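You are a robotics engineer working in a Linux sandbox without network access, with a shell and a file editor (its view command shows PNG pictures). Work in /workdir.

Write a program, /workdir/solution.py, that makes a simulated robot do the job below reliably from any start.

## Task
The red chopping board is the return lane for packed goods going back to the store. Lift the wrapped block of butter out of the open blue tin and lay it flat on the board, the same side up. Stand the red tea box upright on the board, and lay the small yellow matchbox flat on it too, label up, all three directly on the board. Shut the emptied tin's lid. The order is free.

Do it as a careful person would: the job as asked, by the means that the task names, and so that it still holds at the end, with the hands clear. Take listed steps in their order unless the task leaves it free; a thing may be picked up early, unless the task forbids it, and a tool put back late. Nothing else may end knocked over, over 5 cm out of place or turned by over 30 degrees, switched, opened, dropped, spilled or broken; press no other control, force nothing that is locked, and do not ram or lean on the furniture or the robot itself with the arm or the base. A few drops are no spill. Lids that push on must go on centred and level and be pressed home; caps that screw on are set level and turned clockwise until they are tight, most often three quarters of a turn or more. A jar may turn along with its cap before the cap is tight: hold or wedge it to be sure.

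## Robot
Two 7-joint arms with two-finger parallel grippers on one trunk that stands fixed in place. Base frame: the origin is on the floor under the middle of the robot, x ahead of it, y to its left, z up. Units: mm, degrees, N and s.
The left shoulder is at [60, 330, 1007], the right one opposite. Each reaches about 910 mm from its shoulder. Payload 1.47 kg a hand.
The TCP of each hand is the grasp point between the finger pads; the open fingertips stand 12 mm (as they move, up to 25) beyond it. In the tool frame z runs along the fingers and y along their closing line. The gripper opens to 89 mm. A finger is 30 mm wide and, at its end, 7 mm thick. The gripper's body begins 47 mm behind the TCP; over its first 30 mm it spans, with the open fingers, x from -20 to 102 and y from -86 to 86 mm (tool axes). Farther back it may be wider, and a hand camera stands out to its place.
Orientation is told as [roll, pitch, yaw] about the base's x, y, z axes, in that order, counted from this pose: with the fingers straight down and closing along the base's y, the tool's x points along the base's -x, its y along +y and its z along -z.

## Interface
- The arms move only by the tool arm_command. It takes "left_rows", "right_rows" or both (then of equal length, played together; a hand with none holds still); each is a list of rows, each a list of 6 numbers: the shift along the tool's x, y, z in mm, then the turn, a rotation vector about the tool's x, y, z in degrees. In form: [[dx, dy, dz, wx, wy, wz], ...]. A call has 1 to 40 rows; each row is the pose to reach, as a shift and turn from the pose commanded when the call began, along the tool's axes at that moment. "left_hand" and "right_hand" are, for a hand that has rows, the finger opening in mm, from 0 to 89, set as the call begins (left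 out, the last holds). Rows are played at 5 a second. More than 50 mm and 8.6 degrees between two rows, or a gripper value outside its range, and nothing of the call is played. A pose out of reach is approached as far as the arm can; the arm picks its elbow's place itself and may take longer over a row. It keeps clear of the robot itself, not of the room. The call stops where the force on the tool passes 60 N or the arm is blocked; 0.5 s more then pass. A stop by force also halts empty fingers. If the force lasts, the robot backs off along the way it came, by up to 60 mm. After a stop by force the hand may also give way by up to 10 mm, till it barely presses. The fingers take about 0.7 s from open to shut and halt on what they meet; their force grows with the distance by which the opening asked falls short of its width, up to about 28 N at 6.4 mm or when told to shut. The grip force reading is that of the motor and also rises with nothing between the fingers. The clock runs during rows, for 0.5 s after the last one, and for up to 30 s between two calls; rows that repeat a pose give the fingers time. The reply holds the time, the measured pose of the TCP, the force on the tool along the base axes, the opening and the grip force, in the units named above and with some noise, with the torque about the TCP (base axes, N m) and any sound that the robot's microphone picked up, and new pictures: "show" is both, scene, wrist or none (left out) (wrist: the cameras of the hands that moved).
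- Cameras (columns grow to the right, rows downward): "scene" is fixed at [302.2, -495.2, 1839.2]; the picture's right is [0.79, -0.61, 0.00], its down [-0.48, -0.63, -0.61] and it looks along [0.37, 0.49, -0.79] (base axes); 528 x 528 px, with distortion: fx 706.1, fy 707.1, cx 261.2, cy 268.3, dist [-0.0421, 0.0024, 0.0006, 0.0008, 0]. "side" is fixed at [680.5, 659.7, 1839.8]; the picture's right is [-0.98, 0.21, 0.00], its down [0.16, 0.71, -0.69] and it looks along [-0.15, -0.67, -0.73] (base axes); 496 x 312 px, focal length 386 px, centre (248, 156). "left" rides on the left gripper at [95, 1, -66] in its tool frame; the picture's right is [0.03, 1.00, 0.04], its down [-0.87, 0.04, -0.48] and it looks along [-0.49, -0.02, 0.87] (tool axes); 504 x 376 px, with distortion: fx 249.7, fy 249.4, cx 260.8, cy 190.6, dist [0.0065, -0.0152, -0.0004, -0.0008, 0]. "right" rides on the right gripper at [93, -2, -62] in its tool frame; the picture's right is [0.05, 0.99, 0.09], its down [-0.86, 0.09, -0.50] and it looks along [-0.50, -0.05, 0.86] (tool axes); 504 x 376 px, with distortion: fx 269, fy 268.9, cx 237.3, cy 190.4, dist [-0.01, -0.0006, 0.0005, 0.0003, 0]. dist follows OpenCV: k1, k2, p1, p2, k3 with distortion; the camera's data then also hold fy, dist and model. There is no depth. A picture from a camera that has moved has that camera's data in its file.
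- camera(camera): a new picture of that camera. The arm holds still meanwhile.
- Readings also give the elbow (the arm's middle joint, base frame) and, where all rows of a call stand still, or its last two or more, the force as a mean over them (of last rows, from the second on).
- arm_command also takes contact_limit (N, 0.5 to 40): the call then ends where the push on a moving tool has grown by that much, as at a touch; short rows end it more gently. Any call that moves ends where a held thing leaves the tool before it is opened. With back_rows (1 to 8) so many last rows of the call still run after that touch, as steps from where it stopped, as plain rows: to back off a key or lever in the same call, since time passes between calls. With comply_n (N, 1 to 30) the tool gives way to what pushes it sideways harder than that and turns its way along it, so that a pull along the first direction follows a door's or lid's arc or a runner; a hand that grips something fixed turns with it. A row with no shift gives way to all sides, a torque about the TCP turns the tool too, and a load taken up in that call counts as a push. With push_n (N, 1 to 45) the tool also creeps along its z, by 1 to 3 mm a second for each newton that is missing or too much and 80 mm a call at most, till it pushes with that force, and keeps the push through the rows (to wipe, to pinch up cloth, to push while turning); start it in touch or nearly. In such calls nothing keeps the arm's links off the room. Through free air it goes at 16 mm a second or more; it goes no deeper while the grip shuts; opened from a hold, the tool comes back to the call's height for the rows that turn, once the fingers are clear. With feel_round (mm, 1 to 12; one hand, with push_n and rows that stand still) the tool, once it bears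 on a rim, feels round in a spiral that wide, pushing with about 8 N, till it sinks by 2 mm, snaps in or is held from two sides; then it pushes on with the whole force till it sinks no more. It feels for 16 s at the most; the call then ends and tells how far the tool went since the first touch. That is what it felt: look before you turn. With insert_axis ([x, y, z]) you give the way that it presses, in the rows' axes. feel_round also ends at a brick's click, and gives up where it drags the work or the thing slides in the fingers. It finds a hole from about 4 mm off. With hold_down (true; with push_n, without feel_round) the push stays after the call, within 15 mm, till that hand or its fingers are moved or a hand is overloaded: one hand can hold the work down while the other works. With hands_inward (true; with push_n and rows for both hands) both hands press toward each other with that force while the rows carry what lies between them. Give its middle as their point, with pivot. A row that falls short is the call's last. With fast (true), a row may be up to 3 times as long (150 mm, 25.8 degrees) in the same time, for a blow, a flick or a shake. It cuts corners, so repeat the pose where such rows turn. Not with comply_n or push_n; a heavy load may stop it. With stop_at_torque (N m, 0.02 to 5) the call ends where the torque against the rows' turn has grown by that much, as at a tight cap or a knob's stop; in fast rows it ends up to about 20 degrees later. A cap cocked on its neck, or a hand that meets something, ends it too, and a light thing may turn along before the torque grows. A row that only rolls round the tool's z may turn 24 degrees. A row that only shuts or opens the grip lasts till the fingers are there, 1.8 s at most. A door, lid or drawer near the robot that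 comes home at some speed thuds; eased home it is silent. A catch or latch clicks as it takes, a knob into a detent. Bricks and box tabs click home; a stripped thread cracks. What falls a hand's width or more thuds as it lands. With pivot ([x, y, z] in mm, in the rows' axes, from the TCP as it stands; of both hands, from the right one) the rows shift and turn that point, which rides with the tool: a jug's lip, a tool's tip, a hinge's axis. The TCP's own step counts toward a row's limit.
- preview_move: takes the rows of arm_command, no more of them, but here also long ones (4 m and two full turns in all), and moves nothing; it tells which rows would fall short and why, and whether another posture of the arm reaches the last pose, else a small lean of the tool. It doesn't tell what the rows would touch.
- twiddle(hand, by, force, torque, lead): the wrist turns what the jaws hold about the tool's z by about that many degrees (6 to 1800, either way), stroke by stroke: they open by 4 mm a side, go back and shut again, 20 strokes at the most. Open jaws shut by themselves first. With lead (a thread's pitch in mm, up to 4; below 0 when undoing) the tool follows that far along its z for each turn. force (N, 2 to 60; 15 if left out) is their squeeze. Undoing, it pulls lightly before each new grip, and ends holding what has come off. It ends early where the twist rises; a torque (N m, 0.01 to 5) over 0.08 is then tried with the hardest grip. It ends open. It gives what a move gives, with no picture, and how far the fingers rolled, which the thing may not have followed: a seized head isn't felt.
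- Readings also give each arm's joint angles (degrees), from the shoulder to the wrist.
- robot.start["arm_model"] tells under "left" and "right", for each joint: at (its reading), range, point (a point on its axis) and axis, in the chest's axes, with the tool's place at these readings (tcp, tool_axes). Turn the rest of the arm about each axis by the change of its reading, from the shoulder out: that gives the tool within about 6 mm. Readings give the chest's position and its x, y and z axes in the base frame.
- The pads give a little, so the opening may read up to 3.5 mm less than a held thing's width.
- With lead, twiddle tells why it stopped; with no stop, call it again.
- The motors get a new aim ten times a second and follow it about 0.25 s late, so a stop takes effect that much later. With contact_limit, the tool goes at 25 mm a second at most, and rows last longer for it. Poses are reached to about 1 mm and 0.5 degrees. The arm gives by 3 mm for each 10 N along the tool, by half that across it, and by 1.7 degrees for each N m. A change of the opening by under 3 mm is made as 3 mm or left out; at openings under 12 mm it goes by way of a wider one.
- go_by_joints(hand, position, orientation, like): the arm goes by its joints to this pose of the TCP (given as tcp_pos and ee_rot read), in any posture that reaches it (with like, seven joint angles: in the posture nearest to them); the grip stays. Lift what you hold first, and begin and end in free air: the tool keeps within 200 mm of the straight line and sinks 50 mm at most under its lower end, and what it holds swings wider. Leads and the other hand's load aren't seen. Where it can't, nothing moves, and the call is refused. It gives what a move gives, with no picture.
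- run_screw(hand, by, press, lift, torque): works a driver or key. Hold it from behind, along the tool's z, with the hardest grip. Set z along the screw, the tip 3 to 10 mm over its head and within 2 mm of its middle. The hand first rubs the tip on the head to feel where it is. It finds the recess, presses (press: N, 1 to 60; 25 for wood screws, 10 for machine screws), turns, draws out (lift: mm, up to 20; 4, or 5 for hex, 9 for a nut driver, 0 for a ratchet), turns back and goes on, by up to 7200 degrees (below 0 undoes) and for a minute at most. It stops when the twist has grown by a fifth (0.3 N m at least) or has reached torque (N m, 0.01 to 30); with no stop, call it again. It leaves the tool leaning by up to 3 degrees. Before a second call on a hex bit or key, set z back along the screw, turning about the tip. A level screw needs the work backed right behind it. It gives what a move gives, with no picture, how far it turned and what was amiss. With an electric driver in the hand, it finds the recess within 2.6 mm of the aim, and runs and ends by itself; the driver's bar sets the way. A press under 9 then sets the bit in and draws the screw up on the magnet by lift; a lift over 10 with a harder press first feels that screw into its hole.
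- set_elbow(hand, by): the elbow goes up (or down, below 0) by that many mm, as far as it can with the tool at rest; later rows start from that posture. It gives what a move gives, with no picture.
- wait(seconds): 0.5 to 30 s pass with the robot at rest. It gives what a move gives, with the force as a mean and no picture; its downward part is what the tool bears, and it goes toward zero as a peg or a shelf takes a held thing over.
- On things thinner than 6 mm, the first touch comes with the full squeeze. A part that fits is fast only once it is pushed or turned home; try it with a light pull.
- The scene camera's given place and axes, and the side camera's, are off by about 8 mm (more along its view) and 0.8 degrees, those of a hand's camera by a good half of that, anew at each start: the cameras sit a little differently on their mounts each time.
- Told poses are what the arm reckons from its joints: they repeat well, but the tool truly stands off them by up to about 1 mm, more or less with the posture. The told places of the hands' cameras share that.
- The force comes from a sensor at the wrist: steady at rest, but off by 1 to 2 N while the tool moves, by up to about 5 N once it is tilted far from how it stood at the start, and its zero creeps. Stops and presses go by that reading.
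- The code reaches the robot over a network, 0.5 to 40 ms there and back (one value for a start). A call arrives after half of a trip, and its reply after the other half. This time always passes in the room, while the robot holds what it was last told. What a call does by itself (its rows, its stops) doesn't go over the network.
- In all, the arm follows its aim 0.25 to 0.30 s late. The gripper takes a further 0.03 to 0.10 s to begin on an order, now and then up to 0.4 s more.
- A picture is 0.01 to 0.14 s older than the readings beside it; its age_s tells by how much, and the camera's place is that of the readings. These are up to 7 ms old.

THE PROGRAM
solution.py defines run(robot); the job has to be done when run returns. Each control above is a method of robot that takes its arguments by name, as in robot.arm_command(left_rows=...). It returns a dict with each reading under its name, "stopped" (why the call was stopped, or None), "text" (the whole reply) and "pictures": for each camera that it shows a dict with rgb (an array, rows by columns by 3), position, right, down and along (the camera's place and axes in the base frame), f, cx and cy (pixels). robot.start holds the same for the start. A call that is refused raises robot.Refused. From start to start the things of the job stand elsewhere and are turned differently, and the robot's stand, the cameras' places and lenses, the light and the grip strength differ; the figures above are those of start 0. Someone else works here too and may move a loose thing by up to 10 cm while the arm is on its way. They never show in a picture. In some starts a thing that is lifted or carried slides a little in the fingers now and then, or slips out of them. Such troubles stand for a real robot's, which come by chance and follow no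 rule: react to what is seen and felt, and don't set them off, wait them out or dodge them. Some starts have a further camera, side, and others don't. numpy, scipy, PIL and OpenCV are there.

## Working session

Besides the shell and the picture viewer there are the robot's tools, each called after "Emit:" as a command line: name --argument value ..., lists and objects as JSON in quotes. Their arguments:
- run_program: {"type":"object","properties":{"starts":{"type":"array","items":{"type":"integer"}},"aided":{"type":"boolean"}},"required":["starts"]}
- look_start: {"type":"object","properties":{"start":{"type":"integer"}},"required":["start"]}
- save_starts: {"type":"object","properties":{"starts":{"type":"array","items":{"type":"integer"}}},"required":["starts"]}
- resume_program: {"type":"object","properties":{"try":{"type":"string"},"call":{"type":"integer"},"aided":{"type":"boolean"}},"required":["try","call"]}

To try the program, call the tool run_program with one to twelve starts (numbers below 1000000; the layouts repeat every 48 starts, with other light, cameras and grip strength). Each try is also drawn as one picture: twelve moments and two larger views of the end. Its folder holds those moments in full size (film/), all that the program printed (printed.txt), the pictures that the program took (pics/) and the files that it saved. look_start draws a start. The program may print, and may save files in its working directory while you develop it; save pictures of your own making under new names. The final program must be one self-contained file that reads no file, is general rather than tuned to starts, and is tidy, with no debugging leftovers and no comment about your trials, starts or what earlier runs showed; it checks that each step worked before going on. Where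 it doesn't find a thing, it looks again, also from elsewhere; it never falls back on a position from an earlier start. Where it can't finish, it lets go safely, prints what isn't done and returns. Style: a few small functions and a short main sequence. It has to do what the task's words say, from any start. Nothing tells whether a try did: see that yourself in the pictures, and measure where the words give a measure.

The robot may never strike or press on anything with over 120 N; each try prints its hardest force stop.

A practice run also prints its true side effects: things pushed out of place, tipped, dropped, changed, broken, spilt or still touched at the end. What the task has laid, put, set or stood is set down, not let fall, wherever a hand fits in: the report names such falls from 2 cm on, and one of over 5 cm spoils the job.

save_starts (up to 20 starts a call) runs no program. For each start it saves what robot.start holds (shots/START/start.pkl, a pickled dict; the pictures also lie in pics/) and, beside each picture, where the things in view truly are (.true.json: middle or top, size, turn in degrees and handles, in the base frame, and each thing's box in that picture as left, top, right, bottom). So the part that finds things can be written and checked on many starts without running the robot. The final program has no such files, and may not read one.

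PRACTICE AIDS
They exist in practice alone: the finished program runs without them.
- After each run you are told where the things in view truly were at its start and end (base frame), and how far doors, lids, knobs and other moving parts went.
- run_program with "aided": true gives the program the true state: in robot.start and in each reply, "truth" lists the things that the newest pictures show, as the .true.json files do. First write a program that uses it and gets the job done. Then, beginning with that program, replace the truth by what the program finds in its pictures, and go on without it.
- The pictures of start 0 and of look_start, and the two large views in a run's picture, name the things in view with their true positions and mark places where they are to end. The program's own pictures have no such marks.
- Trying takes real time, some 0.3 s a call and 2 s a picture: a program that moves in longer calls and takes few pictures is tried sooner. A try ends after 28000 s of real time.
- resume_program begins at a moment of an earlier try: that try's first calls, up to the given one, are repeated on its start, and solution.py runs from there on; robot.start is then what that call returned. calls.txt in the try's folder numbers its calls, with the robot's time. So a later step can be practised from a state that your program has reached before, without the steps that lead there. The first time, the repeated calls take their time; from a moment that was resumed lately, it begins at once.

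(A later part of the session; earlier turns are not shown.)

View /tmp/ends.png

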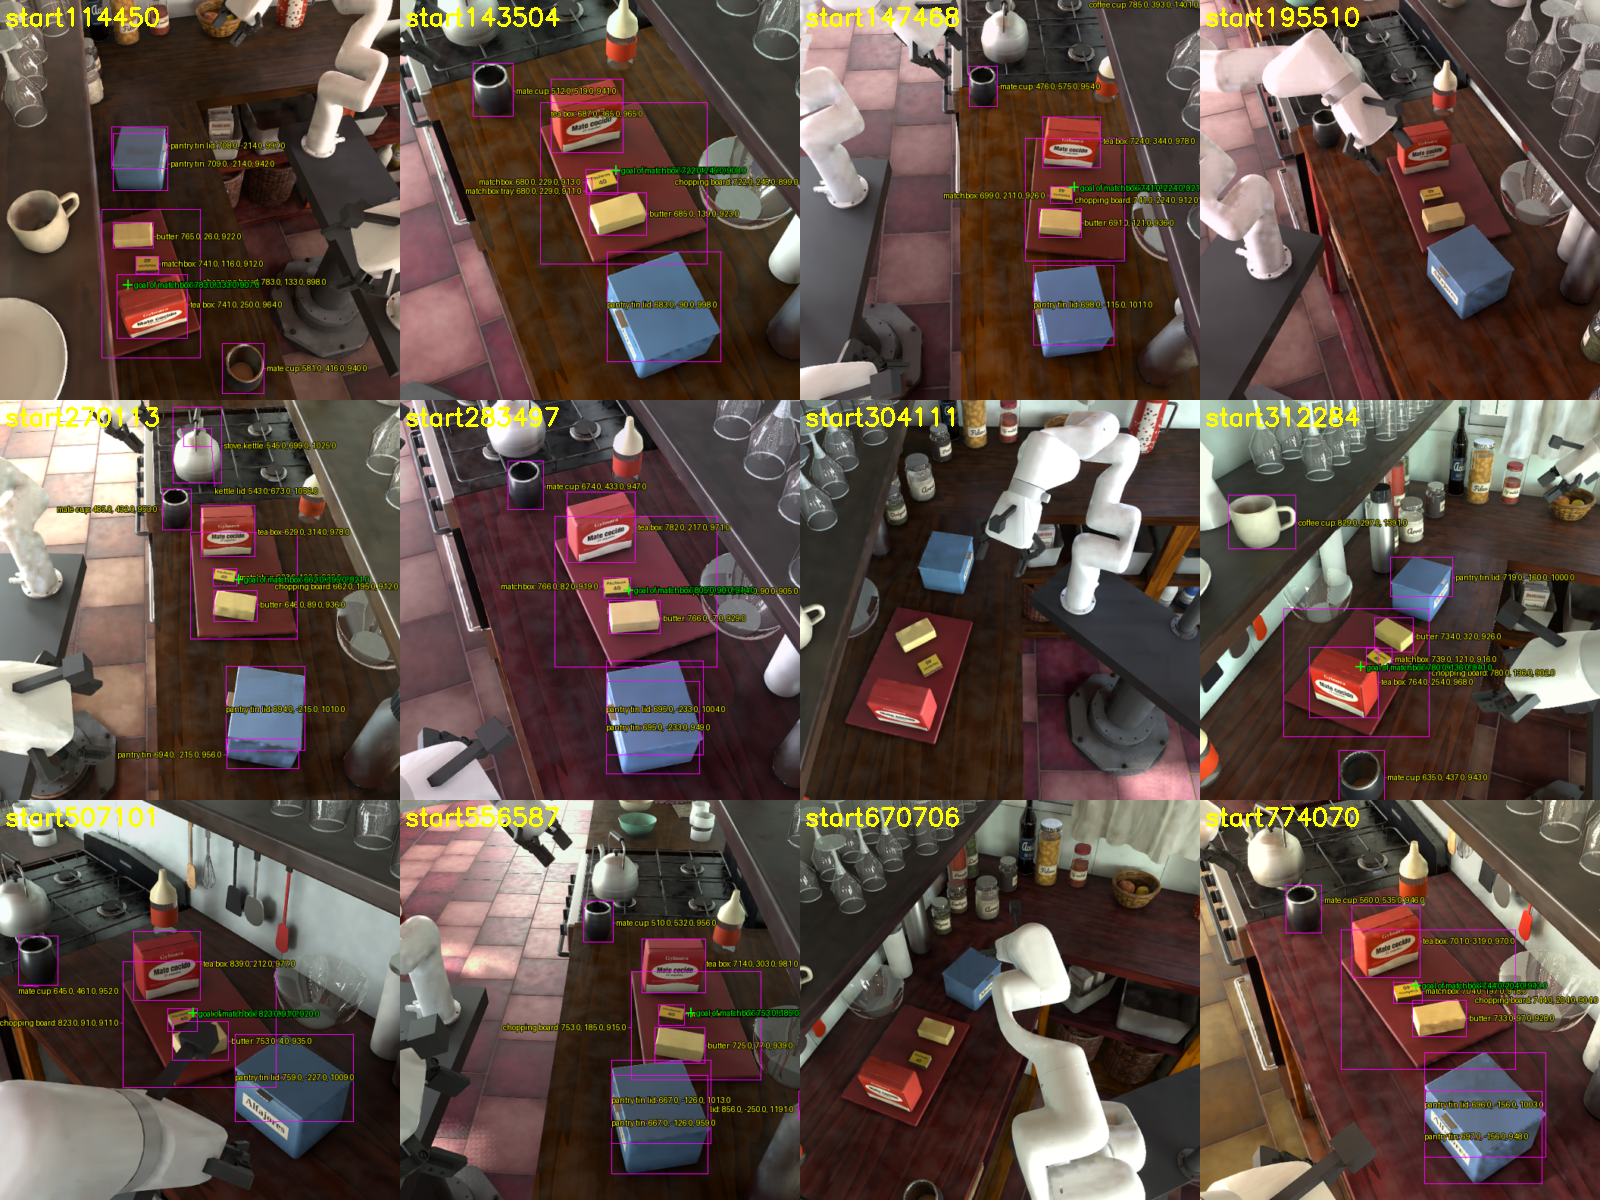

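Emit:
run_program --starts '[430871,163193,767075,767884,226463,57777,307326,140551,767978,499002,487051,279284]' --aided false

```text
start 430871: the program ran to its end; ended at 483 s after 222 calls; force stops 0; side effects: none; picture: runs/114_start430871/film.png
truly, at the start (base frame, mm): butter middle [704.0, -175.0, 928.0], turned -113.0 degrees; chopping board middle [752.0, 172.0, 912.0], turned 176.0 degrees; tea box middle [536.0, -75.0, 966.0], turned 86.0 degrees; matchbox middle [533.0, 302.0, 914.0], turned -7.0 degrees; pantry tin lid middle [772.0, -155.0, 1074.0], turned to 85.0 degrees (shut 0.0, open 105.0); matchbox tray middle [533.0, 302.0, 912.0], slid to 0.0 (shut 0.0, open 38.0)
truly, at the end (base frame, mm): butter middle [728.0, 73.0, 936.0], turned -18.0 degrees; chopping board middle [752.0, 172.0, 912.0], turned 176.0 degrees; tea box middle [738.0, 300.0, 978.0], turned 177.0 degrees; matchbox middle [715.0, 182.0, 926.0], turned -18.0 degrees; pantry tin lid middle [699.0, -160.0, 1011.0], turned to -0.0 degrees (shut 0.0, open 105.0); mate cup middle [547.0, 440.0, 954.0], turned -167.0 degrees; coffee cup middle [804.0, 321.0, 1401.0], turned -148.0 degrees; lid middle [847.0, -277.0, 1188.0], turned 144.0 degrees; pantry tin middle [700.0, -160.0, 956.0], turned -85.0 degrees
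truly, parts that move: pantry tin lid turns from 0 (shut) to 105 (open) degrees: 85 at the start, -0 to 102.3 on the way, -0 at the end; matchbox tray slides from 0 (shut) to 38 (open) mm: 0 at the start, 0 to 0 on the way, 0 at the end; gas cooker oven knob turns from 0 (shut) to 210 (open) degrees: -0 at the start, -0 to -0 on the way, -0 at the end
bring_to_board: stopped in row 21 (right hand): the held thing left the tool; the commanded pose is now the measured one
Done.

start 163193: the program ran to its end; ended at 493 s after 242 calls; force stops 0; side effects: none; picture: runs/114_start163193/film.png
truly, at the start (base frame, mm): butter middle [722.0, -278.0, 914.0], turned 36.0 degrees; chopping board middle [811.0, 56.0, 898.0], turned 172.0 degrees; tea box middle [548.0, -74.0, 952.0], turned -151.0 degrees; matchbox middle [609.0, 98.0, 900.0], turned 167.0 degrees; pantry tin lid middle [783.0, -279.0, 1060.0], turned to 85.0 degrees (shut 0.0, open 105.0)
truly, at the end (base frame, mm): 
truly, parts that move: pantry tin lid turns from 0 (shut) to 105 (open) degrees: 85 at the start, -0 to 101.8 on the way, -0 at the end; matchbox tray slides from 0 (shut) to 38 (open) mm: 0 at the start, 0 to 0 on the way, 0 at the end
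bring_to_board: stopped in row 16 (right hand): the held thing left the tool; the commanded pose is now the measured one
Done.

start 767075: the program ran to its end; ended at 467 s after 198 calls; force stops 0; side effects: none; picture: runs/114_start767075/film.png
truly, at the start (base frame, mm): butter middle [737.0, -137.0, 925.0], turned -102.0 degrees; chopping board middle [761.0, 165.0, 909.0], turned -167.0 degrees; tea box middle [500.0, 221.0, 963.0], turned 108.0 degrees; matchbox middle [504.0, 380.0, 911.0], turned -29.0 degrees; pantry tin lid middle [829.0, -131.0, 1070.0], turned to 97.7 degrees (shut 0.0, open 105.0); matchbox tray middle [504.0, 380.0, 908.0], slid to 0.0 (shut 0.0, open 38.0)
truly, at the end (base frame, mm): butter middle [737.0, -137.0, 925.0], turned -102.0 degrees; chopping board middle [761.0, 165.0, 909.0], turned -167.0 degrees; tea box middle [563.0, 154.0, 963.0], turned 107.0 degrees; matchbox middle [504.0, 380.0, 911.0], turned -29.0 degrees; pantry tin lid middle [829.0, -131.0, 1070.0], turned to 97.7 degrees (shut 0.0, open 105.0)
truly, parts that move: pantry tin lid turns from 0 (shut) to 105 (open) degrees: 97.7 at the start, 97.7 to 97.7 on the way, 97.7 at the end; matchbox tray slides from 0 (shut) to 38 (open) mm: 0 at the start, 0 to 0 on the way, 0 at the end
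find_things: the hand did not find the top of the board
find_things: no hand has room or reach
find_things: no hand has room or reach
find_things: no hand has room or reach
find_things: no hand has room or reach
find_things: no hand has room or reach
Nothing is done: the things were not found.

start 767884: the program ran to its end; ended at 621 s after 292 calls; force stops 0; side effects: none; picture: runs/114_start767884/film.png
truly, at the start (base frame, mm): butter middle [699.0, -258.0, 921.0], turned -66.0 degrees; chopping board middle [752.0, 104.0, 905.0], turned -178.0 degrees; tea box middle [563.0, -48.0, 959.0], turned -96.0 degrees; matchbox middle [517.0, 82.0, 907.0], turned 1.0 degrees; pantry tin lid middle [749.0, -231.0, 1067.0], turned to 85.0 degrees (shut 0.0, open 105.0); matchbox tray middle [517.0, 82.0, 905.0], slid to 0.0 (shut 0.0, open 38.0)
truly, at the end (base frame, mm): 
truly, parts that move: pantry tin lid turns from 0 (shut) to 105 (open) degrees: 85 at the start, -0 to 105 on the way, -0 at the end; matchbox tray slides from 0 (shut) to 38 (open) mm: 0 at the start, 0 to 0 on the way, 0 at the end
bring_to_board: the fingers did not get round the tea box
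bring_to_board: stopped in row 5 (left hand): the held thing left the tool; the commanded pose is now the measured one
Done.

start 226463: the program ran to its end; ended at 451 s after 207 calls; force stops 0; side effects: none; picture: runs/114_start226463/film.png
truly, at the start (base frame, mm): butter middle [708.0, -228.0, 930.0], turned -132.0 degrees; chopping board middle [765.0, 126.0, 914.0], turned -174.0 degrees; tea box middle [562.0, -134.0, 968.0], turned -17.0 degrees; matchbox middle [562.0, 60.0, 916.0], turned 91.0 degrees; pantry tin lid middle [782.0, -219.0, 1076.0], turned to 92.2 degrees (shut 0.0, open 105.0); matchbox tray middle [562.0, 60.0, 914.0], slid to 0.0 (shut 0.0, open 38.0)
truly, at the end (base frame, mm): butter middle [755.0, 17.0, 938.0], turned -9.0 degrees; chopping board middle [765.0, 126.0, 914.0], turned -174.0 degrees; tea box middle [732.0, 240.0, 980.0], turned 7.0 degrees; matchbox middle [731.0, 105.0, 928.0], turned 171.0 degrees; pantry tin lid middle [702.0, -211.0, 1013.0], turned to -0.0 degrees (shut 0.0, open 105.0); mate cup middle [497.0, 413.0, 956.0], turned 178.0 degrees; kettle lid middle [578.0, 678.0, 1058.0], turned -176.0 degrees; pantry tin middle [703.0, -211.0, 958.0], turned -95.0 degrees; coffee cup middle [816.0, 275.0, 1403.0], turned -146.0 degrees; stove kettle middle [580.0, 705.0, 1028.0], turned -96.0 degrees
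truly, parts that move: pantry tin lid turns from 0 (shut) to 105 (open) degrees: 92.2 at the start, -0 to 101.6 on the way, -0 at the end; matchbox tray slides from 0 (shut) to 38 (open) mm: 0 at the start, 0 to 0 on the way, 0 at the end
Done.

start 57777: the program ran to its end; ended at 615 s after 280 calls; force stops 0; side effects: butter broken; picture: runs/114_start57777/film.png
truly, at the start (base frame, mm): butter middle [728.0, -135.0, 920.0], turned 0.0 degrees; chopping board middle [677.0, 252.0, 904.0], turned -7.0 degrees; tea box middle [590.0, -48.0, 958.0], turned -96.0 degrees; matchbox middle [445.0, 466.0, 906.0], turned 122.0 degrees; pantry tin lid middle [795.0, -138.0, 1066.0], turned to 85.0 degrees (shut 0.0, open 105.0)
truly, at the end (base frame, mm): butter middle [629.0, 150.0, 928.0], turned 172.0 degrees; chopping board middle [680.0, 253.0, 904.0], turned -7.0 degrees; tea box middle [665.0, 376.0, 970.0], turned -8.0 degrees; matchbox middle [632.0, 245.0, 918.0], turned 83.0 degrees; pantry tin lid middle [721.0, -150.0, 1003.0], turned to -0.0 degrees (shut 0.0, open 105.0); mate cup middle [526.0, 533.0, 946.0], turned -146.0 degrees; coffee cup middle [786.0, 354.0, 1393.0], turned -143.0 degrees; matchbox tray middle [632.0, 245.0, 916.0], slid to 0.0 (shut 0.0, open 38.0)
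truly, parts that move: pantry tin lid turns from 0 (shut) to 105 (open) degrees: 85 at the start, -0 to 102.4 on the way, -0 at the end; matchbox tray slides from 0 (shut) to 38 (open) mm: 0 at the start, 0 to 0 on the way, 0 at the end; gas cooker oven knob turns from 0 (shut) to 210 (open) degrees: -0 at the start, -0 to -0 on the way, -0 at the end; gas cooker small ring knob turns from 0 (shut) to 160 (open) degrees: -0 at the start, -0 to -0 on the way, -0 at the end; gas cooker third ring knob turns from 0 (shut) to 160 (open) degrees: -0 at the start, -0 to -0 on the way, -0 at the end
bring_to_board: stopped in row 16 (right hand): the held thing left the tool; the commanded pose is now the measured one
bring_to_board: the butter is not to be seen
bring_to_board: the butter is not to be seen
bring_to_board: the butter is not to be seen
Done.

start 307326: the program ran to its end; ended at 448 s after 206 calls; force stops 0; side effects: none; picture: runs/114_start307326/film.png
truly, at the start (base frame, mm): butter middle [756.0, -269.0, 922.0], turned 9.0 degrees; chopping board middle [793.0, 55.0, 906.0], turned -179.0 degrees; tea box middle [581.0, 5.0, 960.0], turned 105.0 degrees; matchbox middle [551.0, 216.0, 908.0], turned -127.0 degrees; pantry tin lid middle [830.0, -282.0, 1067.0], turned to 96.5 degrees (shut 0.0, open 105.0); matchbox tray middle [551.0, 216.0, 905.0], slid to 0.0 (shut 0.0, open 38.0)
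truly, at the end (base frame, mm): butter middle [759.0, -47.0, 930.0], turned -179.0 degrees; chopping board middle [794.0, 54.0, 906.0], turned -179.0 degrees; tea box middle [768.0, 179.0, 972.0], turned -178.0 degrees; matchbox middle [754.0, 44.0, 920.0], turned 167.0 degrees; pantry tin lid middle [732.0, -280.0, 1004.0], turned to -0.0 degrees (shut 0.0, open 105.0); mate cup middle [637.0, 365.0, 947.0], turned -120.0 degrees; kettle lid middle [621.0, 599.0, 1050.0], turned 157.0 degrees; stove kettle middle [636.0, 621.0, 1019.0], turned -123.0 degrees; pantry tin middle [733.0, -280.0, 950.0], turned -90.0 degrees; gas cooker oven knob middle [407.0, 517.0, 834.0], turned to -0.0 degrees (shut 0.0, open 210.0)
truly, parts that move: pantry tin lid turns from 0 (shut) to 105 (open) degrees: 96.5 at the start, -0 to 102.6 on the way, -0 at the end; matchbox tray slides from 0 (shut) to 38 (open) mm: 0 at the start, 0 to 0 on the way, 0 at the end; gas cooker oven knob turns from 0 (shut) to 210 (open) degrees: -0 at the start, -0 to -0 on the way, -0 at the end; gas cooker small ring knob turns from 0 (shut) to 160 (open) degrees: 0 at the start, 0 to 0 on the way, 0 at the end
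Done.

start 140551: the program ran to its end; ended at 470 s after 231 calls; force stops 0; side effects: none; picture: runs/114_start140551/film.png
truly, at the start (base frame, mm): 
truly, at the end (base frame, mm): 
truly, parts that move: pantry tin lid turns from 0 (shut) to 105 (open) degrees: 101.3 at the start, -0 to 101.8 on the way, -0 at the end; matchbox tray slides from 0 (shut) to 38 (open) mm: 0 at the start, 0 to 0 on the way, 0 at the end
bring_to_board: stopped in row 5 (right hand): the held thing left the tool; the commanded pose is now the measured one
Done.

start 767978: the program ran to its end; ended at 587 s after 253 calls; force stops 0; side effects: none; picture: runs/114_start767978/film.png
truly, at the start (base frame, mm): butter middle [710.0, -228.0, 915.0], turned 7.0 degrees; chopping board middle [781.0, 76.0, 899.0], turned -178.0 degrees; tea box middle [545.0, -177.0, 953.0], turned -4.0 degrees; matchbox middle [515.0, 33.0, 901.0], turned 176.0 degrees; pantry tin lid middle [791.0, -219.0, 1058.0], turned to 102.5 degrees (shut 0.0, open 105.0); matchbox tray middle [515.0, 33.0, 898.0], slid to 0.0 (shut 0.0, open 38.0)
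truly, at the end (base frame, mm): 
truly, parts that move: pantry tin lid turns from 0 (shut) to 105 (open) degrees: 102.5 at the start, -0 to 105 on the way, -0 at the end; matchbox tray slides from 0 (shut) to 38 (open) mm: 0 at the start, 0 to 0 on the way, 0 at the end
bring_to_board: the fingers did not get round the tea box
Done.

start 499002: the program ran to its end; ended at 1399 s after 585 calls; force stops 0; side effects: butter was dragged, not carried; picture: runs/114_start499002/film.png
truly, at the start (base frame, mm): butter middle [457.0, -573.0, 918.0], turned -22.0 degrees; chopping board middle [700.0, -403.0, 902.0], turned 123.0 degrees; tea box middle [508.0, -250.0, 956.0], turned 166.0 degrees; matchbox middle [613.0, -114.0, 904.0], turned 64.0 degrees; pantry tin lid middle [473.0, -635.0, 1063.0], turned to 80.0 degrees (shut 0.0, open 105.0)
truly, at the end (base frame, mm): 
truly, parts that move: pantry tin lid turns from 0 (shut) to 105 (open) degrees: 80 at the start, 80 to 102.5 on the way, 102.5 at the end; matchbox tray slides from 0 (shut) to 38 (open) mm: 0 at the start, 0 to 0 on the way, 0 at the end; gas cooker oven knob turns from 0 (shut) to 210 (open) degrees: -0 at the start, -0 to -0 on the way, -0 at the end
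bring_to_board: stopped in row 17 (right hand): the held thing left the tool; the commanded pose is now the measured one
bring_to_board: the right hand did not reach its pose
bring_to_board: the right hand did not reach its pose
bring_to_board: the right hand did not reach its pose
bring_to_board: the right hand did not reach its pose
bring_to_board: the right hand did not reach its pose
bring_to_board: the right hand did not reach its pose
bring_to_board: the right hand did not reach its pose
bring_to_board: the right hand did not reach its pose
bring_to_board: the right hand did not reach its pose
bring_to_board: the right hand did not reach its pose
bring_to_board: the right hand did not reach its pose
bring_to_board: the right hand did not reach its pose
Not done: the butter is not on the board; the lid is not shut

start 487051: the program ran to its end; ended at 606 s after 281 calls; force stops 0; side effects: none; picture: runs/114_start487051/film.png
truly, at the start (base frame, mm): butter middle [691.0, -114.0, 926.0], turned -70.0 degrees; chopping board middle [716.0, 234.0, 910.0], turned -179.0 degrees; tea box middle [505.0, 158.0, 964.0], turned -106.0 degrees; matchbox middle [505.0, 451.0, 912.0], turned -60.0 degrees; pantry tin lid middle [742.0, -98.0, 1072.0], turned to 87.1 degrees (shut 0.0, open 105.0)
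truly, at the end (base frame, mm): butter middle [695.0, 126.0, 934.0], turned -15.0 degrees; chopping board middle [717.0, 234.0, 910.0], turned -179.0 degrees; tea box middle [691.0, 353.0, 976.0], turned 0.0 degrees; matchbox middle [674.0, 232.0, 924.0], turned 166.0 degrees; pantry tin lid middle [664.0, -104.0, 1009.0], turned to -0.0 degrees (shut 0.0, open 105.0); mate cup middle [539.0, 546.0, 952.0], turned -170.0 degrees; coffee cup middle [767.0, 391.0, 1399.0], turned -144.0 degrees; matchbox tray middle [674.0, 232.0, 921.0], slid to 0.0 (shut 0.0, open 38.0)
truly, parts that move: pantry tin lid turns from 0 (shut) to 105 (open) degrees: 87.1 at the start, -0 to 105 on the way, -0 at the end; matchbox tray slides from 0 (shut) to 38 (open) mm: 0 at the start, 0 to 0 on the way, 0 at the end; gas cooker oven knob turns from 0 (shut) to 210 (open) degrees: -0 at the start, -0 to -0 on the way, -0 at the end; gas cooker small ring knob turns from 0 (shut) to 160 (open) degrees: -0 at the start, -0 to -0 on the way, -0 at the end
bring_to_board: stopped in row 18 (left hand): the held thing left the tool; the commanded pose is now the measured one
bring_to_board: stopped in row 5 (left hand): the held thing left the tool; the commanded pose is now the measured one
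Done.

start 279284: the program did not end by itself; ended at 333 s after 151 calls; force stops 0; side effects: biscuit tin was pushed out of place; picture: runs/114_start279284/film.png
truly, at the start (base frame, mm): butter middle [640.0, -232.0, 931.0], turned 135.0 degrees; chopping board middle [760.0, 88.0, 915.0], turned 167.0 degrees; tea box middle [517.0, 13.0, 969.0], turned 92.0 degrees; matchbox middle [721.0, 413.0, 917.0], turned -99.0 degrees; pantry tin lid middle [725.0, -230.0, 1075.0], turned to 97.6 degrees (shut 0.0, open 105.0)
truly, at the end (base frame, mm): 
truly, parts that move: pantry tin lid turns from 0 (shut) to 105 (open) degrees: 97.6 at the start, 97.6 to 101.8 on the way, 101.8 at the end; matchbox tray slides from 0 (shut) to 38 (open) mm: 0 at the start, 0 to 0 on the way, 0 at the end; gas cooker oven knob turns from 0 (shut) to 210 (open) degrees: -0 at the start, -0 to -0 on the way, -0 at the end
bring_to_board: the tea box is not to be seen
```

```bash
cd /workdir; ls; ls runs | tail -30; wc -l src/*; cat dev/aided.sh
```

```text
dev
pics
runs
shots
solution.py
src
start0
112_start86
112_start87
112_start88
112_start89
112_start90
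112_start91
113_start114450
113_start143504
113_start147468
113_start195510
113_start270113
113_start283497
113_start304111
113_start312284
113_start507101
113_start556587
113_start670706
113_start774070
114_start140551
114_start163193
114_start226463
114_start279284
114_start307326
114_start430871
114_start487051
114_start499002
114_start57777
114_start767075
114_start767884
114_start767978
  216 src/a_geo.py
  186 src/b_see.py
   80 src/b_world.py
  190 src/c_arm.py
  160 src/d_carry.py
  183 src/e_tin.py
  224 src/f_butter.py
   91 src/g_main.py
 1330 total
#!/bin/bash
cd /workdir; cat src/a_geo.py src/b_see.py src/c_arm.py src/b_world.py src/d_carry.py src/e_tin.py src/f_butter.py src/g_main.py > dev/clean.py
cat dev/clean.py dev/aid.py dev/w1.py "$@" > solution.py; python -c "import ast;ast.parse(open('solution.py').read())"
```

```bash
cd /workdir; cat src/a_geo* src/b_see*
```

```text
"""Lays the butter, the tea box and the matchbox on the chopping board and shuts the tin.

Things are boxes of known size, found by fitting their outlines to pictures. A pose of a hand is
[x, y, z, roll, pitch, heading]: the heading points to the side that carries the camera, and with a
positive pitch the fingers point that way too. Units are mm, degrees and N.
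"""
from contextlib import suppress
from dataclasses import dataclass, replace
from functools import lru_cache, partial
from itertools import islice, product

import cv2
import numpy as np
from scipy.spatial.transform import Rotation

SIZES = {"board": (240, 360, 12), "tin": (130, 150, 100), "lid": (134, 152, 4),
         "tea box": (140, 70, 120), "matchbox": (55, 38, 16), "butter": (100, 55, 36), "cup": (86, 86, 95)}
GOODS = {"tea box": 120, "matchbox": -5, "butter": -95}  # their places along the board, away from the tin
GRIPS = {  # how far under a thing's width the fingers are told to close, and the force that is then enough
    "tea box": [(3, 1), (4, 1), (5, 0.9), (6, 0.9)], "matchbox": [(3, 8), (5, 8)],
    "butter": [(6, 7.5), (7, 7), (8, 5.5), (9, 4.5)]}
GIVE = 4.8  # a thing that has given way by that much is not squeezed any harder
LIFTS = {"tea box": 62, "matchbox": 38, "butter": 48}  # they clear the board even if they slide down in the fingers
WALL, FLOOR = 3, 4  # thickness of the tin's walls and of its bottom
SHELF = 420  # free height under the shelf
OPEN = 89
UP = np.array([0, 0, 1.0])
CORNERS = np.array(list(product((-0.5, 0.5), repeat=3)))
EDGES = np.array([(i, i + bit) for bit in (4, 2, 1) for i in range(8) if not i & bit])
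rng = np.random.default_rng(0)


class Trouble(Exception):
    """A step did not go as planned."""


# ---------------------------------------------------------------- geometry

def wrap(angle, period=360):
    return (angle + period / 2) % period - period / 2


def direction(angle):
    angle = np.radians(angle)
    return np.stack([np.cos(angle), np.sin(angle), 0 * angle], -1)


def bearing(vector):
    return np.degrees(np.arctan2(vector[..., 1], vector[..., 0]))


def rotation(roll, pitch, yaw):
    angles = np.stack(np.broadcast_arrays(roll, pitch, yaw), -1).astype(float)
    turn = Rotation.from_euler("xyz", angles.reshape(-1, 3), degrees=True)
    return turn.as_matrix().reshape(angles.shape + (3,))


def tool_axes(pose):
    return rotation(-pose[..., 3], -pose[..., 4], pose[..., 5]) * [1, -1, -1]


def make_pose(position, roll, pitch, heading):
    return np.stack(np.broadcast_arrays(*np.moveaxis(position, -1, 0), roll, pitch, heading), -1)


def shifted(pose, shift):
    return pose + np.concatenate([shift, 0 * shift], -1)


def backed(pose, distance):
    """The pose drawn back along the fingers."""
    return shifted(pose, -distance * tool_axes(pose)[..., 2])


def from_above(poses, height):
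    """Ways that come straight down to the poses."""
    return np.stack([shifted(poses, UP * height), poses], -2)


def grid(*values):
    return np.array(list(product(*values)), float).T


def trace(points, spacing):
    """Points along a polyline, at most that far apart."""
    points = np.array(points, float)
    return np.concatenate([np.linspace(a, b, int(np.linalg.norm(b - a) / spacing) + 2)
                           for a, b in zip(points, points[1:])])


@dataclass
class Box:
    """A box, or an array of boxes. Pitch raises its -x end. The tin is hollow and the cup is round."""
    centre: np.ndarray
    yaw: float
    size: tuple
    pitch: float = 0
    name: str = ""

    @property
    def axes(self):
        return rotation(0, self.pitch, self.yaw)

    @property
    def top(self):
        return self.centre[..., 2] + self.size[2] / 2

    def point(self, x, y, z=0):
        local = np.stack(np.broadcast_arrays(x, y, z), -1)
        return self.centre + (self.axes @ local[..., None])[..., 0]

    def local(self, points):
        return (points - self.centre) @ self.axes

    def pick(self, index):
        return replace(self, centre=self.centre[index], yaw=self.yaw[index])

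    def grown(self, *amounts):
        return replace(self, size=np.add(self.size, amounts))

    def corners(self):
        return self.centre[..., None, :] + (CORNERS * self.size) @ self.axes.swapaxes(-1, -2)

    def offset(self, other):
        """The greatest distance between corresponding corners."""
        return np.linalg.norm(self.corners() - other.corners(), axis=-1).max()

    def edge_points(self, count=7):
        ends = self.corners()[..., EDGES, :]
        points = np.linspace(ends[..., 0, :], ends[..., 1, :], count, axis=-2)
        return points.reshape(points.shape[:-3] + (-1, 3))

    def distance(self, points):
        x, y, z = np.moveaxis(np.abs(self.local(points)) - np.divide(self.size, 2), -1, 0)
        side = np.maximum(x, y)
        if self.name == "cup":
            side = np.hypot(x + self.size[0] / 2, y + self.size[1] / 2) - self.size[0] / 2
        if self.name == "tin":
            side = np.maximum(side, 0.7 * (x + y) + 4)  # the corners are rounded
            side = np.abs(side + WALL / 2) - WALL / 2
        return np.maximum(side, z)


def lid_point(tin, angle, radius, above):
    """A point at that radius from the hinge and that far above the outside of the lid."""
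    hinge = Box(tin.point(tin.size[0] / 2, 0, tin.size[2] / 2 + 2), tin.yaw, (0, 0, 0), angle)
    return hinge.point(-radius, 0, above + 2)


def lid_box(tin, angle):
    return Box(lid_point(tin, angle, tin.size[0] / 2, -2), tin.yaw, SIZES["lid"], angle)


def linkage(opening):
    """Angle of the finger links, and how far the fingertips stand beyond the TCP."""
    swing = np.arcsin((opening / 2 - 9) / 55)
    return swing, 55 * np.cos(swing) - 30


@lru_cache(None)
def hand_shape(opening):
    """Points on the edges of the fingers, palm, camera and wrist, in tool axes."""
    swing, tip = linkage(opening)
    y = opening / 2
    knuckle = (7, 35 + 54 * np.sin(swing + 0.41), 54 * np.cos(swing + 0.41) - 91)
    both_sides = [
        trace([(15, 13, -76), (15.5, y, tip - 45), (15.5, y, tip), (0, y, tip), (0, y + 7, tip),
               (15.5, y + 7, tip), (15.5, y + 7, tip - 8), (15.5, y + 13.3, tip - 8), (0, y + 13.3, tip - 8)], 5),
        trace([(15.5, y + 13.3, tip - 8), (15.5, y + 13.3, tip - 40), (13, y + 33, tip - 58), knuckle,
               (7, 45, -97)], 5),
        trace([(20, 0, -47), (20, 50, -47), (0, 50, -47)], 6),
        trace([(20, 50, -47), (28, 50, -100)], 6),
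        trace([(45, 0, -150), (45, 0, -290), (32, 32, -290), (32, 32, -150), (0, 45, -150),
               (0, 45, -290)], 50)]
    one_side = [trace([(35, 14, -100), (66, 16, -72), (90, 16, -59), (108, 16, -85), (35, 14, -125)], 9),
                trace([(-33, 15, -78), (-57, 15, -78), (-57, 15, -115)], 15)]
    half = np.concatenate(both_sides + [part * [-1, 1, 1] for part in both_sides] + one_side)
    return np.unique(np.concatenate([half, half * [1, -1, 1]]), axis=0)


def clearance(poses, shape, obstacles):
    """For each pose, the least distance from a shape in tool axes to the obstacles."""
    points = poses[..., None, :3] + shape @ tool_axes(poses).swapaxes(-1, -2)
    return np.min([box.distance(points).min(-1) for box in obstacles], axis=0)


def is_clear(ways, shape, obstacles, margin):
    """For each way (an array of poses), whether the shape keeps that margin at all its poses."""
    clear = np.ones(len(ways), bool)
    for points in (shape[::11], shape):
        left = np.flatnonzero(clear)
        for first in range(0, len(left), 50):
            batch = left[first:first + 50]
            clear[batch] = clearance(ways[batch], points, obstacles).min(1) > margin
    return clear


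def tips_at(point, roll, pitch, heading, opening):
    """The pose that puts the point midway between the fingertips there."""
    return backed(make_pose(point, roll, pitch, heading), linkage(opening)[1])


def carried(poses, box, goals):
    """The poses that stand to the goals as the given ones stand to the box."""
    position = goals.point(*np.moveaxis(box.local(poses[..., :3]), -1, 0))
    return make_pose(position, poses[..., 3], poses[..., 4], poses[..., 5] + goals.yaw - box.yaw)


def room(boxes, obstacles):
    points = boxes.edge_points()
    return np.min([box.distance(points).min(-1) for box in obstacles], axis=0)


def inset(boxes, frame):
    """How far the boxes lie within the sides of the frame."""
    return (np.divide(frame.size, 2) - abs(frame.local(boxes.corners())))[..., :2].min((-1, -2))


# ---------------------------------------------------------------- seeing
# A colour is (lightness, red against green, green against blue), all three as logarithms.

COLOURS = {"board": ((3.9, 0.45, -0.3), (6, 1.3, 0.3)), "tea box": ((4.3, 0.45, -0.25), (6, 1.4, 0.6)),
           "tin": ((0, -0.8, -0.6), (6, -0.05, -0.05)), "matchbox": ((4.1, -0.15, 0.45), (6, 0.4, 1.6)),
           "butter": ((4.1, -0.2, 0.12), (6, 0.5, 0.65)), "finger": ((0, -0.2, -0.15), (4.9, 0.2, 0.2))}
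OUTLINES = {"tea box": (132, 65, 120), "butter": (98, 54, 36), "matchbox": (55, 38, 1)}  # what shows of them
SURE = {"board": 0.45, "tin": 0.5, "tea box": 0.55, "matchbox": 0.75, "butter": 0.65}  # least scores
BLURS = (10, 5, 2.5, 1)


class View:
    """A picture without its distortion. Given the arm, it corrects the camera's place and hides the fingers."""

    def __init__(self, picture, arm=None):
        self.focus, self.position, self.exact = picture["f"], np.array(picture["position"], float), bool(arm)
        lens = np.array([[self.focus, 0, picture["cx"]], [0, picture.get("fy", self.focus), picture["cy"]], UP])
        self.matrix = lens @ [picture["right"], picture["down"], picture["along"]]
        rgb = cv2.undistort(np.float32(picture["rgb"]) + 8, lens, np.array(picture.get("dist", [0.0] * 5)))
        hidden = np.uint8(rgb.min(-1) < 7)
        if arm:
            pose, shape = arm.pose, hand_shape(arm.opening)
            self.position += tool_axes(pose) @ arm.camera_shift
            for side in (1, -1):
                finger = shape[(side * shape[:, 1] > 0) & (shape[:, 2] > -70) & (abs(shape[:, 0]) < 16)]
                pixels = self.project(pose[:3] + finger @ tool_axes(pose).T)
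                cv2.fillConvexPoly(hidden, cv2.convexHull(np.int32(np.c_[pixels.real, pixels.imag])), 1)
        self.layers = {}
        for blur in BLURS:
            red, green, blue = cv2.split(np.log(cv2.GaussianBlur(rgb, (0, 0), blur).clip(8)))
            self.layers[blur] = cv2.merge([np.maximum(red, blue), red - green, green - blue])
            self.layers[blur][cv2.dilate(hidden, np.ones((7, 7))) > 0] = np.nan

    def project(self, points):
        """Pixels as complex numbers."""
        u, v, depth = np.moveaxis((points - self.position) @ self.matrix.T, -1, 0)
        return (u + 1j * v) / np.maximum(depth, 1)

    def colour(self, pixels, blur):
        pixels = pixels.astype(np.complex64)
        return cv2.remap(self.layers[blur], pixels.real, pixels.imag, cv2.INTER_LINEAR, borderValue=[np.nan] * 3)

    def spots(self, name, height):
        """The points at that height that show the thing's colour."""
        v, u = np.nonzero(likeness(self.layers[2.5], name) > 0.7)
        rays = np.c_[u, v, np.ones(len(u))] @ np.linalg.inv(self.matrix).T
        return self.position + rays * (height - self.position[2]) / np.minimum(rays[:, 2:], -1e-6)

    def support(self, boxes, name, blur, edges=True, unseen=0.7):
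        """From 0 to 1, how well the outlines of the boxes follow borders with the thing's colour inside."""
        eye = ((self.position - boxes.centre)[:, None] @ boxes.axes) * CORNERS[EDGES].sum(1)
        outline = edges & ((eye > np.divide(boxes.size, 2)).sum(-1) == 1)
        pixels = self.project(boxes.edge_points(5 + int(14 / blur))).reshape(*outline.shape, -1)[outline]
        owner, pieces = np.nonzero(outline)[0], np.diff(pixels) + 1e-6
        middles, normals = pixels[:, 1:] - pieces / 2, 1j * pieces / abs(pieces)
        normals *= (blur + 1) * np.sign(((middles - self.project(boxes.centre)[owner, None]) / normals).real)
        inside = self.colour(middles - normals, blur)
        change = (inside - self.colour(middles + normals, blur)) / [0.3, 0.2, 0.2]
        if name not in ("tin", "finger"):
            change[..., 0] = change[..., 0].clip(0)  # the other things are lighter than what they lie on
        contrast = (change ** 2).sum(-1)
        weight = np.minimum(abs(pieces), 30) * np.where(np.isnan(contrast), unseen, 1)
        alike = np.nan_to_num(likeness(inside, name) / 0.75, nan=1)
        if name == "butter":  # its pale wrapper may glare white
            alike[(inside[..., 0] > 5.5) & (abs(inside[..., 1:]).sum(-1) < 0.1)] = 1
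        total, border, colour = (np.bincount(owner, np.nansum(weight * value, 1), len(eye))
                                 for value in (1, contrast / (contrast + 1), alike))
        return border / (total + 1e-6) * np.minimum(colour / (total + 1e-6), 1) ** 2


def likeness(colours, name):
    low, high = np.float32(COLOURS[name])
    light, red, green = np.moveaxis(np.maximum(low - colours, colours - high), -1, 0)
    return np.clip(1 - np.maximum(light / 0.5, np.maximum(red, green) / 0.2), 0, 1)


def climb(score, seeds, step, blurs):
    """Improves the seeds by ever smaller random steps in ever sharper pictures. Returns the best and its score."""
    for blur in blurs:
        for shrink in (1, 0.7, 0.5, 0.3):
            noise = rng.normal(size=(len(seeds), 500 // len(seeds), len(step)))
            noise[:, 0] = 0
            trials = seeds[:, None] + noise * step * blur * shrink
            scores = score(trials.reshape(-1, len(step)), blur).reshape(len(seeds), -1)
            seeds = trials[np.arange(len(seeds)), scores.argmax(1)]
        seeds = seeds[np.argsort(-scores.max(1))[:int(2 * blur)]]
    return seeds[0], scores.max()


def camera_shift(shots):
    """How far a hand camera sits from its told place, from views of the open fingers and the hand's poses."""
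    def finger(pose, middle):
        return Box(pose[:3] + middle @ tool_axes(pose).T, pose[5], (30, 7, 40), -pose[4])

    def score(shifts, blur):
        return sum(view.support(finger(pose, [0, y, -8] - shifts), "finger", blur)
                   for view, pose in shots for y in (-48, 48))

    return climb(score, rng.normal(0, 4, (30, 3)), np.full(3, 0.5), BLURS[1:])[0]


def resting(world, name, places):
    """Boxes at the places (x, y, yaw), on the counter or on what lies there."""
    centre = np.insert(places[..., :2], 2, world.counter + SIZES[name][2] / 2, -1)
    if name in GOODS:
        for under, height in ((world.things["board"], SIZES["board"][2]), (world.things["tin"], FLOOR)):
            centre[..., 2] += height * (2 * abs(under.local(centre)) < under.size)[..., :2].all(-1)
    return Box(centre, places[..., 2], SIZES[name], name=name)


def match(world, view, name, places, blur):
    """Scores for places (x, y, yaw, angle of the lid) of a thing, a little higher where it was seen last."""
    boxes = resting(world, name, places)
    if name == "tin":
        angle = places[:, 3].clip(0, world.lid_limit)
        lid = view.support(lid_box(boxes, angle), name, blur, CORNERS[EDGES[:, 0], 0] < 0, 0.01)
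        low = angle < 20  # such a lid hides the rim and forms the top of the outline
        body = Box(lid_point(boxes, angle * low, 65, 5 * low - 54), boxes.yaw, boxes.size, angle * low)
        score = 0.6 * view.support(body, name, blur) + np.where(low, 0.25, 0.4) * lid
        score -= (abs(wrap(boxes.yaw - bearing(places))) / 50 - 0.9).clip(0)  # it opens toward the robot
    else:
        size = OUTLINES.get(name, boxes.size)
        score = view.support(Box(boxes.point(0, 0, (boxes.size[2] - size[2]) / 2), boxes.yaw, size), name, blur)
    if name in world.things:
        known = world.things[name]
        change = np.c_[(boxes.centre - known.centre)[:, :2], wrap(boxes.yaw - known.yaw, 180)] / [25, 25, 15]
        score += 0.3 / (1 + (change ** 2).sum(1))
    return score


def likely_spots(world, view, name):
    """Points with the thing's colour that lie in the work area and do not belong to a larger thing."""
    spots = view.spots(name, world.counter + SIZES[name][2])
    spots = spots[(spots[:, 0] > 0) & (np.hypot(spots[:, 0], abs(spots[:, 1]) - 330) < 950)]
    if name == "board":  # the things of the job stand together
        spots = spots[np.linalg.norm(spots - world.things["tin"].centre, axis=1) < 600]
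    elif "board" in world.things:
        spots = spots[(abs(world.things["board"].local(spots) + [130, 0, 0]) < [300, 550, 200]).all(1)]
    if name in ("matchbox", "butter"):
        for other in world.things.keys() & {"tin", "tea box", "cup"}:
            spots = spots[world.things[other].distance(np.linspace(spots, view.position, 50)[:20]).min(0) > 5]
    if name == "butter" and not world.butter_lifted:
        spots = spots[abs(world.things["tin"].local(spots)).max(1) < 80]
    return spots


def fit(world, view, name):
    """The place where the thing fits best into a view, and its score."""
    spots, size, score = likely_spots(world, view, name), SIZES[name], partial(match, world, view, name)
    if len(spots) == 0:
        return np.zeros(4), 0
    pixel = np.median(np.linalg.norm(spots - view.position, axis=1)) / view.focus
    blurs = [blur for blur in BLURS if blur <= max(size[1] / pixel / 10, 2.5)]
    seeds = np.c_[rng.choice(spots, 5000)[:, :2], rng.uniform((-90, -30), (90, 105), (5000, 2))]
    seeds[:, 2] += bearing(seeds)
    if name in world.things:
        seeds[:300, :3] = rng.normal([*world.things[name].centre[:2], world.things[name].yaw], [6, 6, 3], (300, 3))
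    seeds = seeds[np.argsort(-score(seeds, blurs[0]))[:800]]
    distinct = np.unique(np.round(seeds / [size[1] / 3, size[1] / 3, 30, 90]), axis=0, return_index=True)[1]
    return climb(score, seeds[np.sort(distinct)[:30]], pixel * np.array([0.8, 0.8, 100 / max(size), 1.5]), blurs)


def consensus(world, views, name):
    """The place on which the views agree most, taken from an exact view if there is one, and its score."""
    places, scores = map(np.array, zip(*(fit(world, view, name) for view in views)))
    votes = (scores - 0.3).clip(0) * [1 if view.exact else 0.4 for view in views]
    change = places[:, None] - places
    agree = (np.linalg.norm(change[..., :2], axis=2) < 55) & (abs(wrap(change[..., 2], 180)) < 45)
    best = np.argmax(votes + agree @ votes)
    return places[best], scores[best]


def find_cup(world, views):
    """The cup that stands among the things, found by its bright rim, or None."""
    points = world.things["board"].point(*np.mgrid[-400:100:2, -550:550:2], SIZES["cup"][2] - 6)
    ring, votes = cv2.circle(np.zeros((41, 41), np.float32), (20, 20), 17, 1), 0
    for view in views:
        colour = view.colour(view.project(points), 1)
        pale = np.nan_to_num(colour[..., 0] - abs(colour[..., 1:]).sum(-1), nan=6)
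        ridges = cv2.morphologyEx(pale, cv2.MORPH_TOPHAT, np.ones((9, 9))).clip(0, 0.8)
        rings = (cv2.filter2D(ridges, -1, ring / ring.sum()) - cv2.blur(ridges, (17, 17)) - 0.2).clip(0)
        votes += rings if view.exact else 0.5 * cv2.dilate(rings, np.ones((25, 25)))
    rim = points.reshape(-1, 3)[votes.argmax()]
    return resting(world, "cup", np.r_[rim[:2], 0]) if votes.max() > 0.15 else None
```

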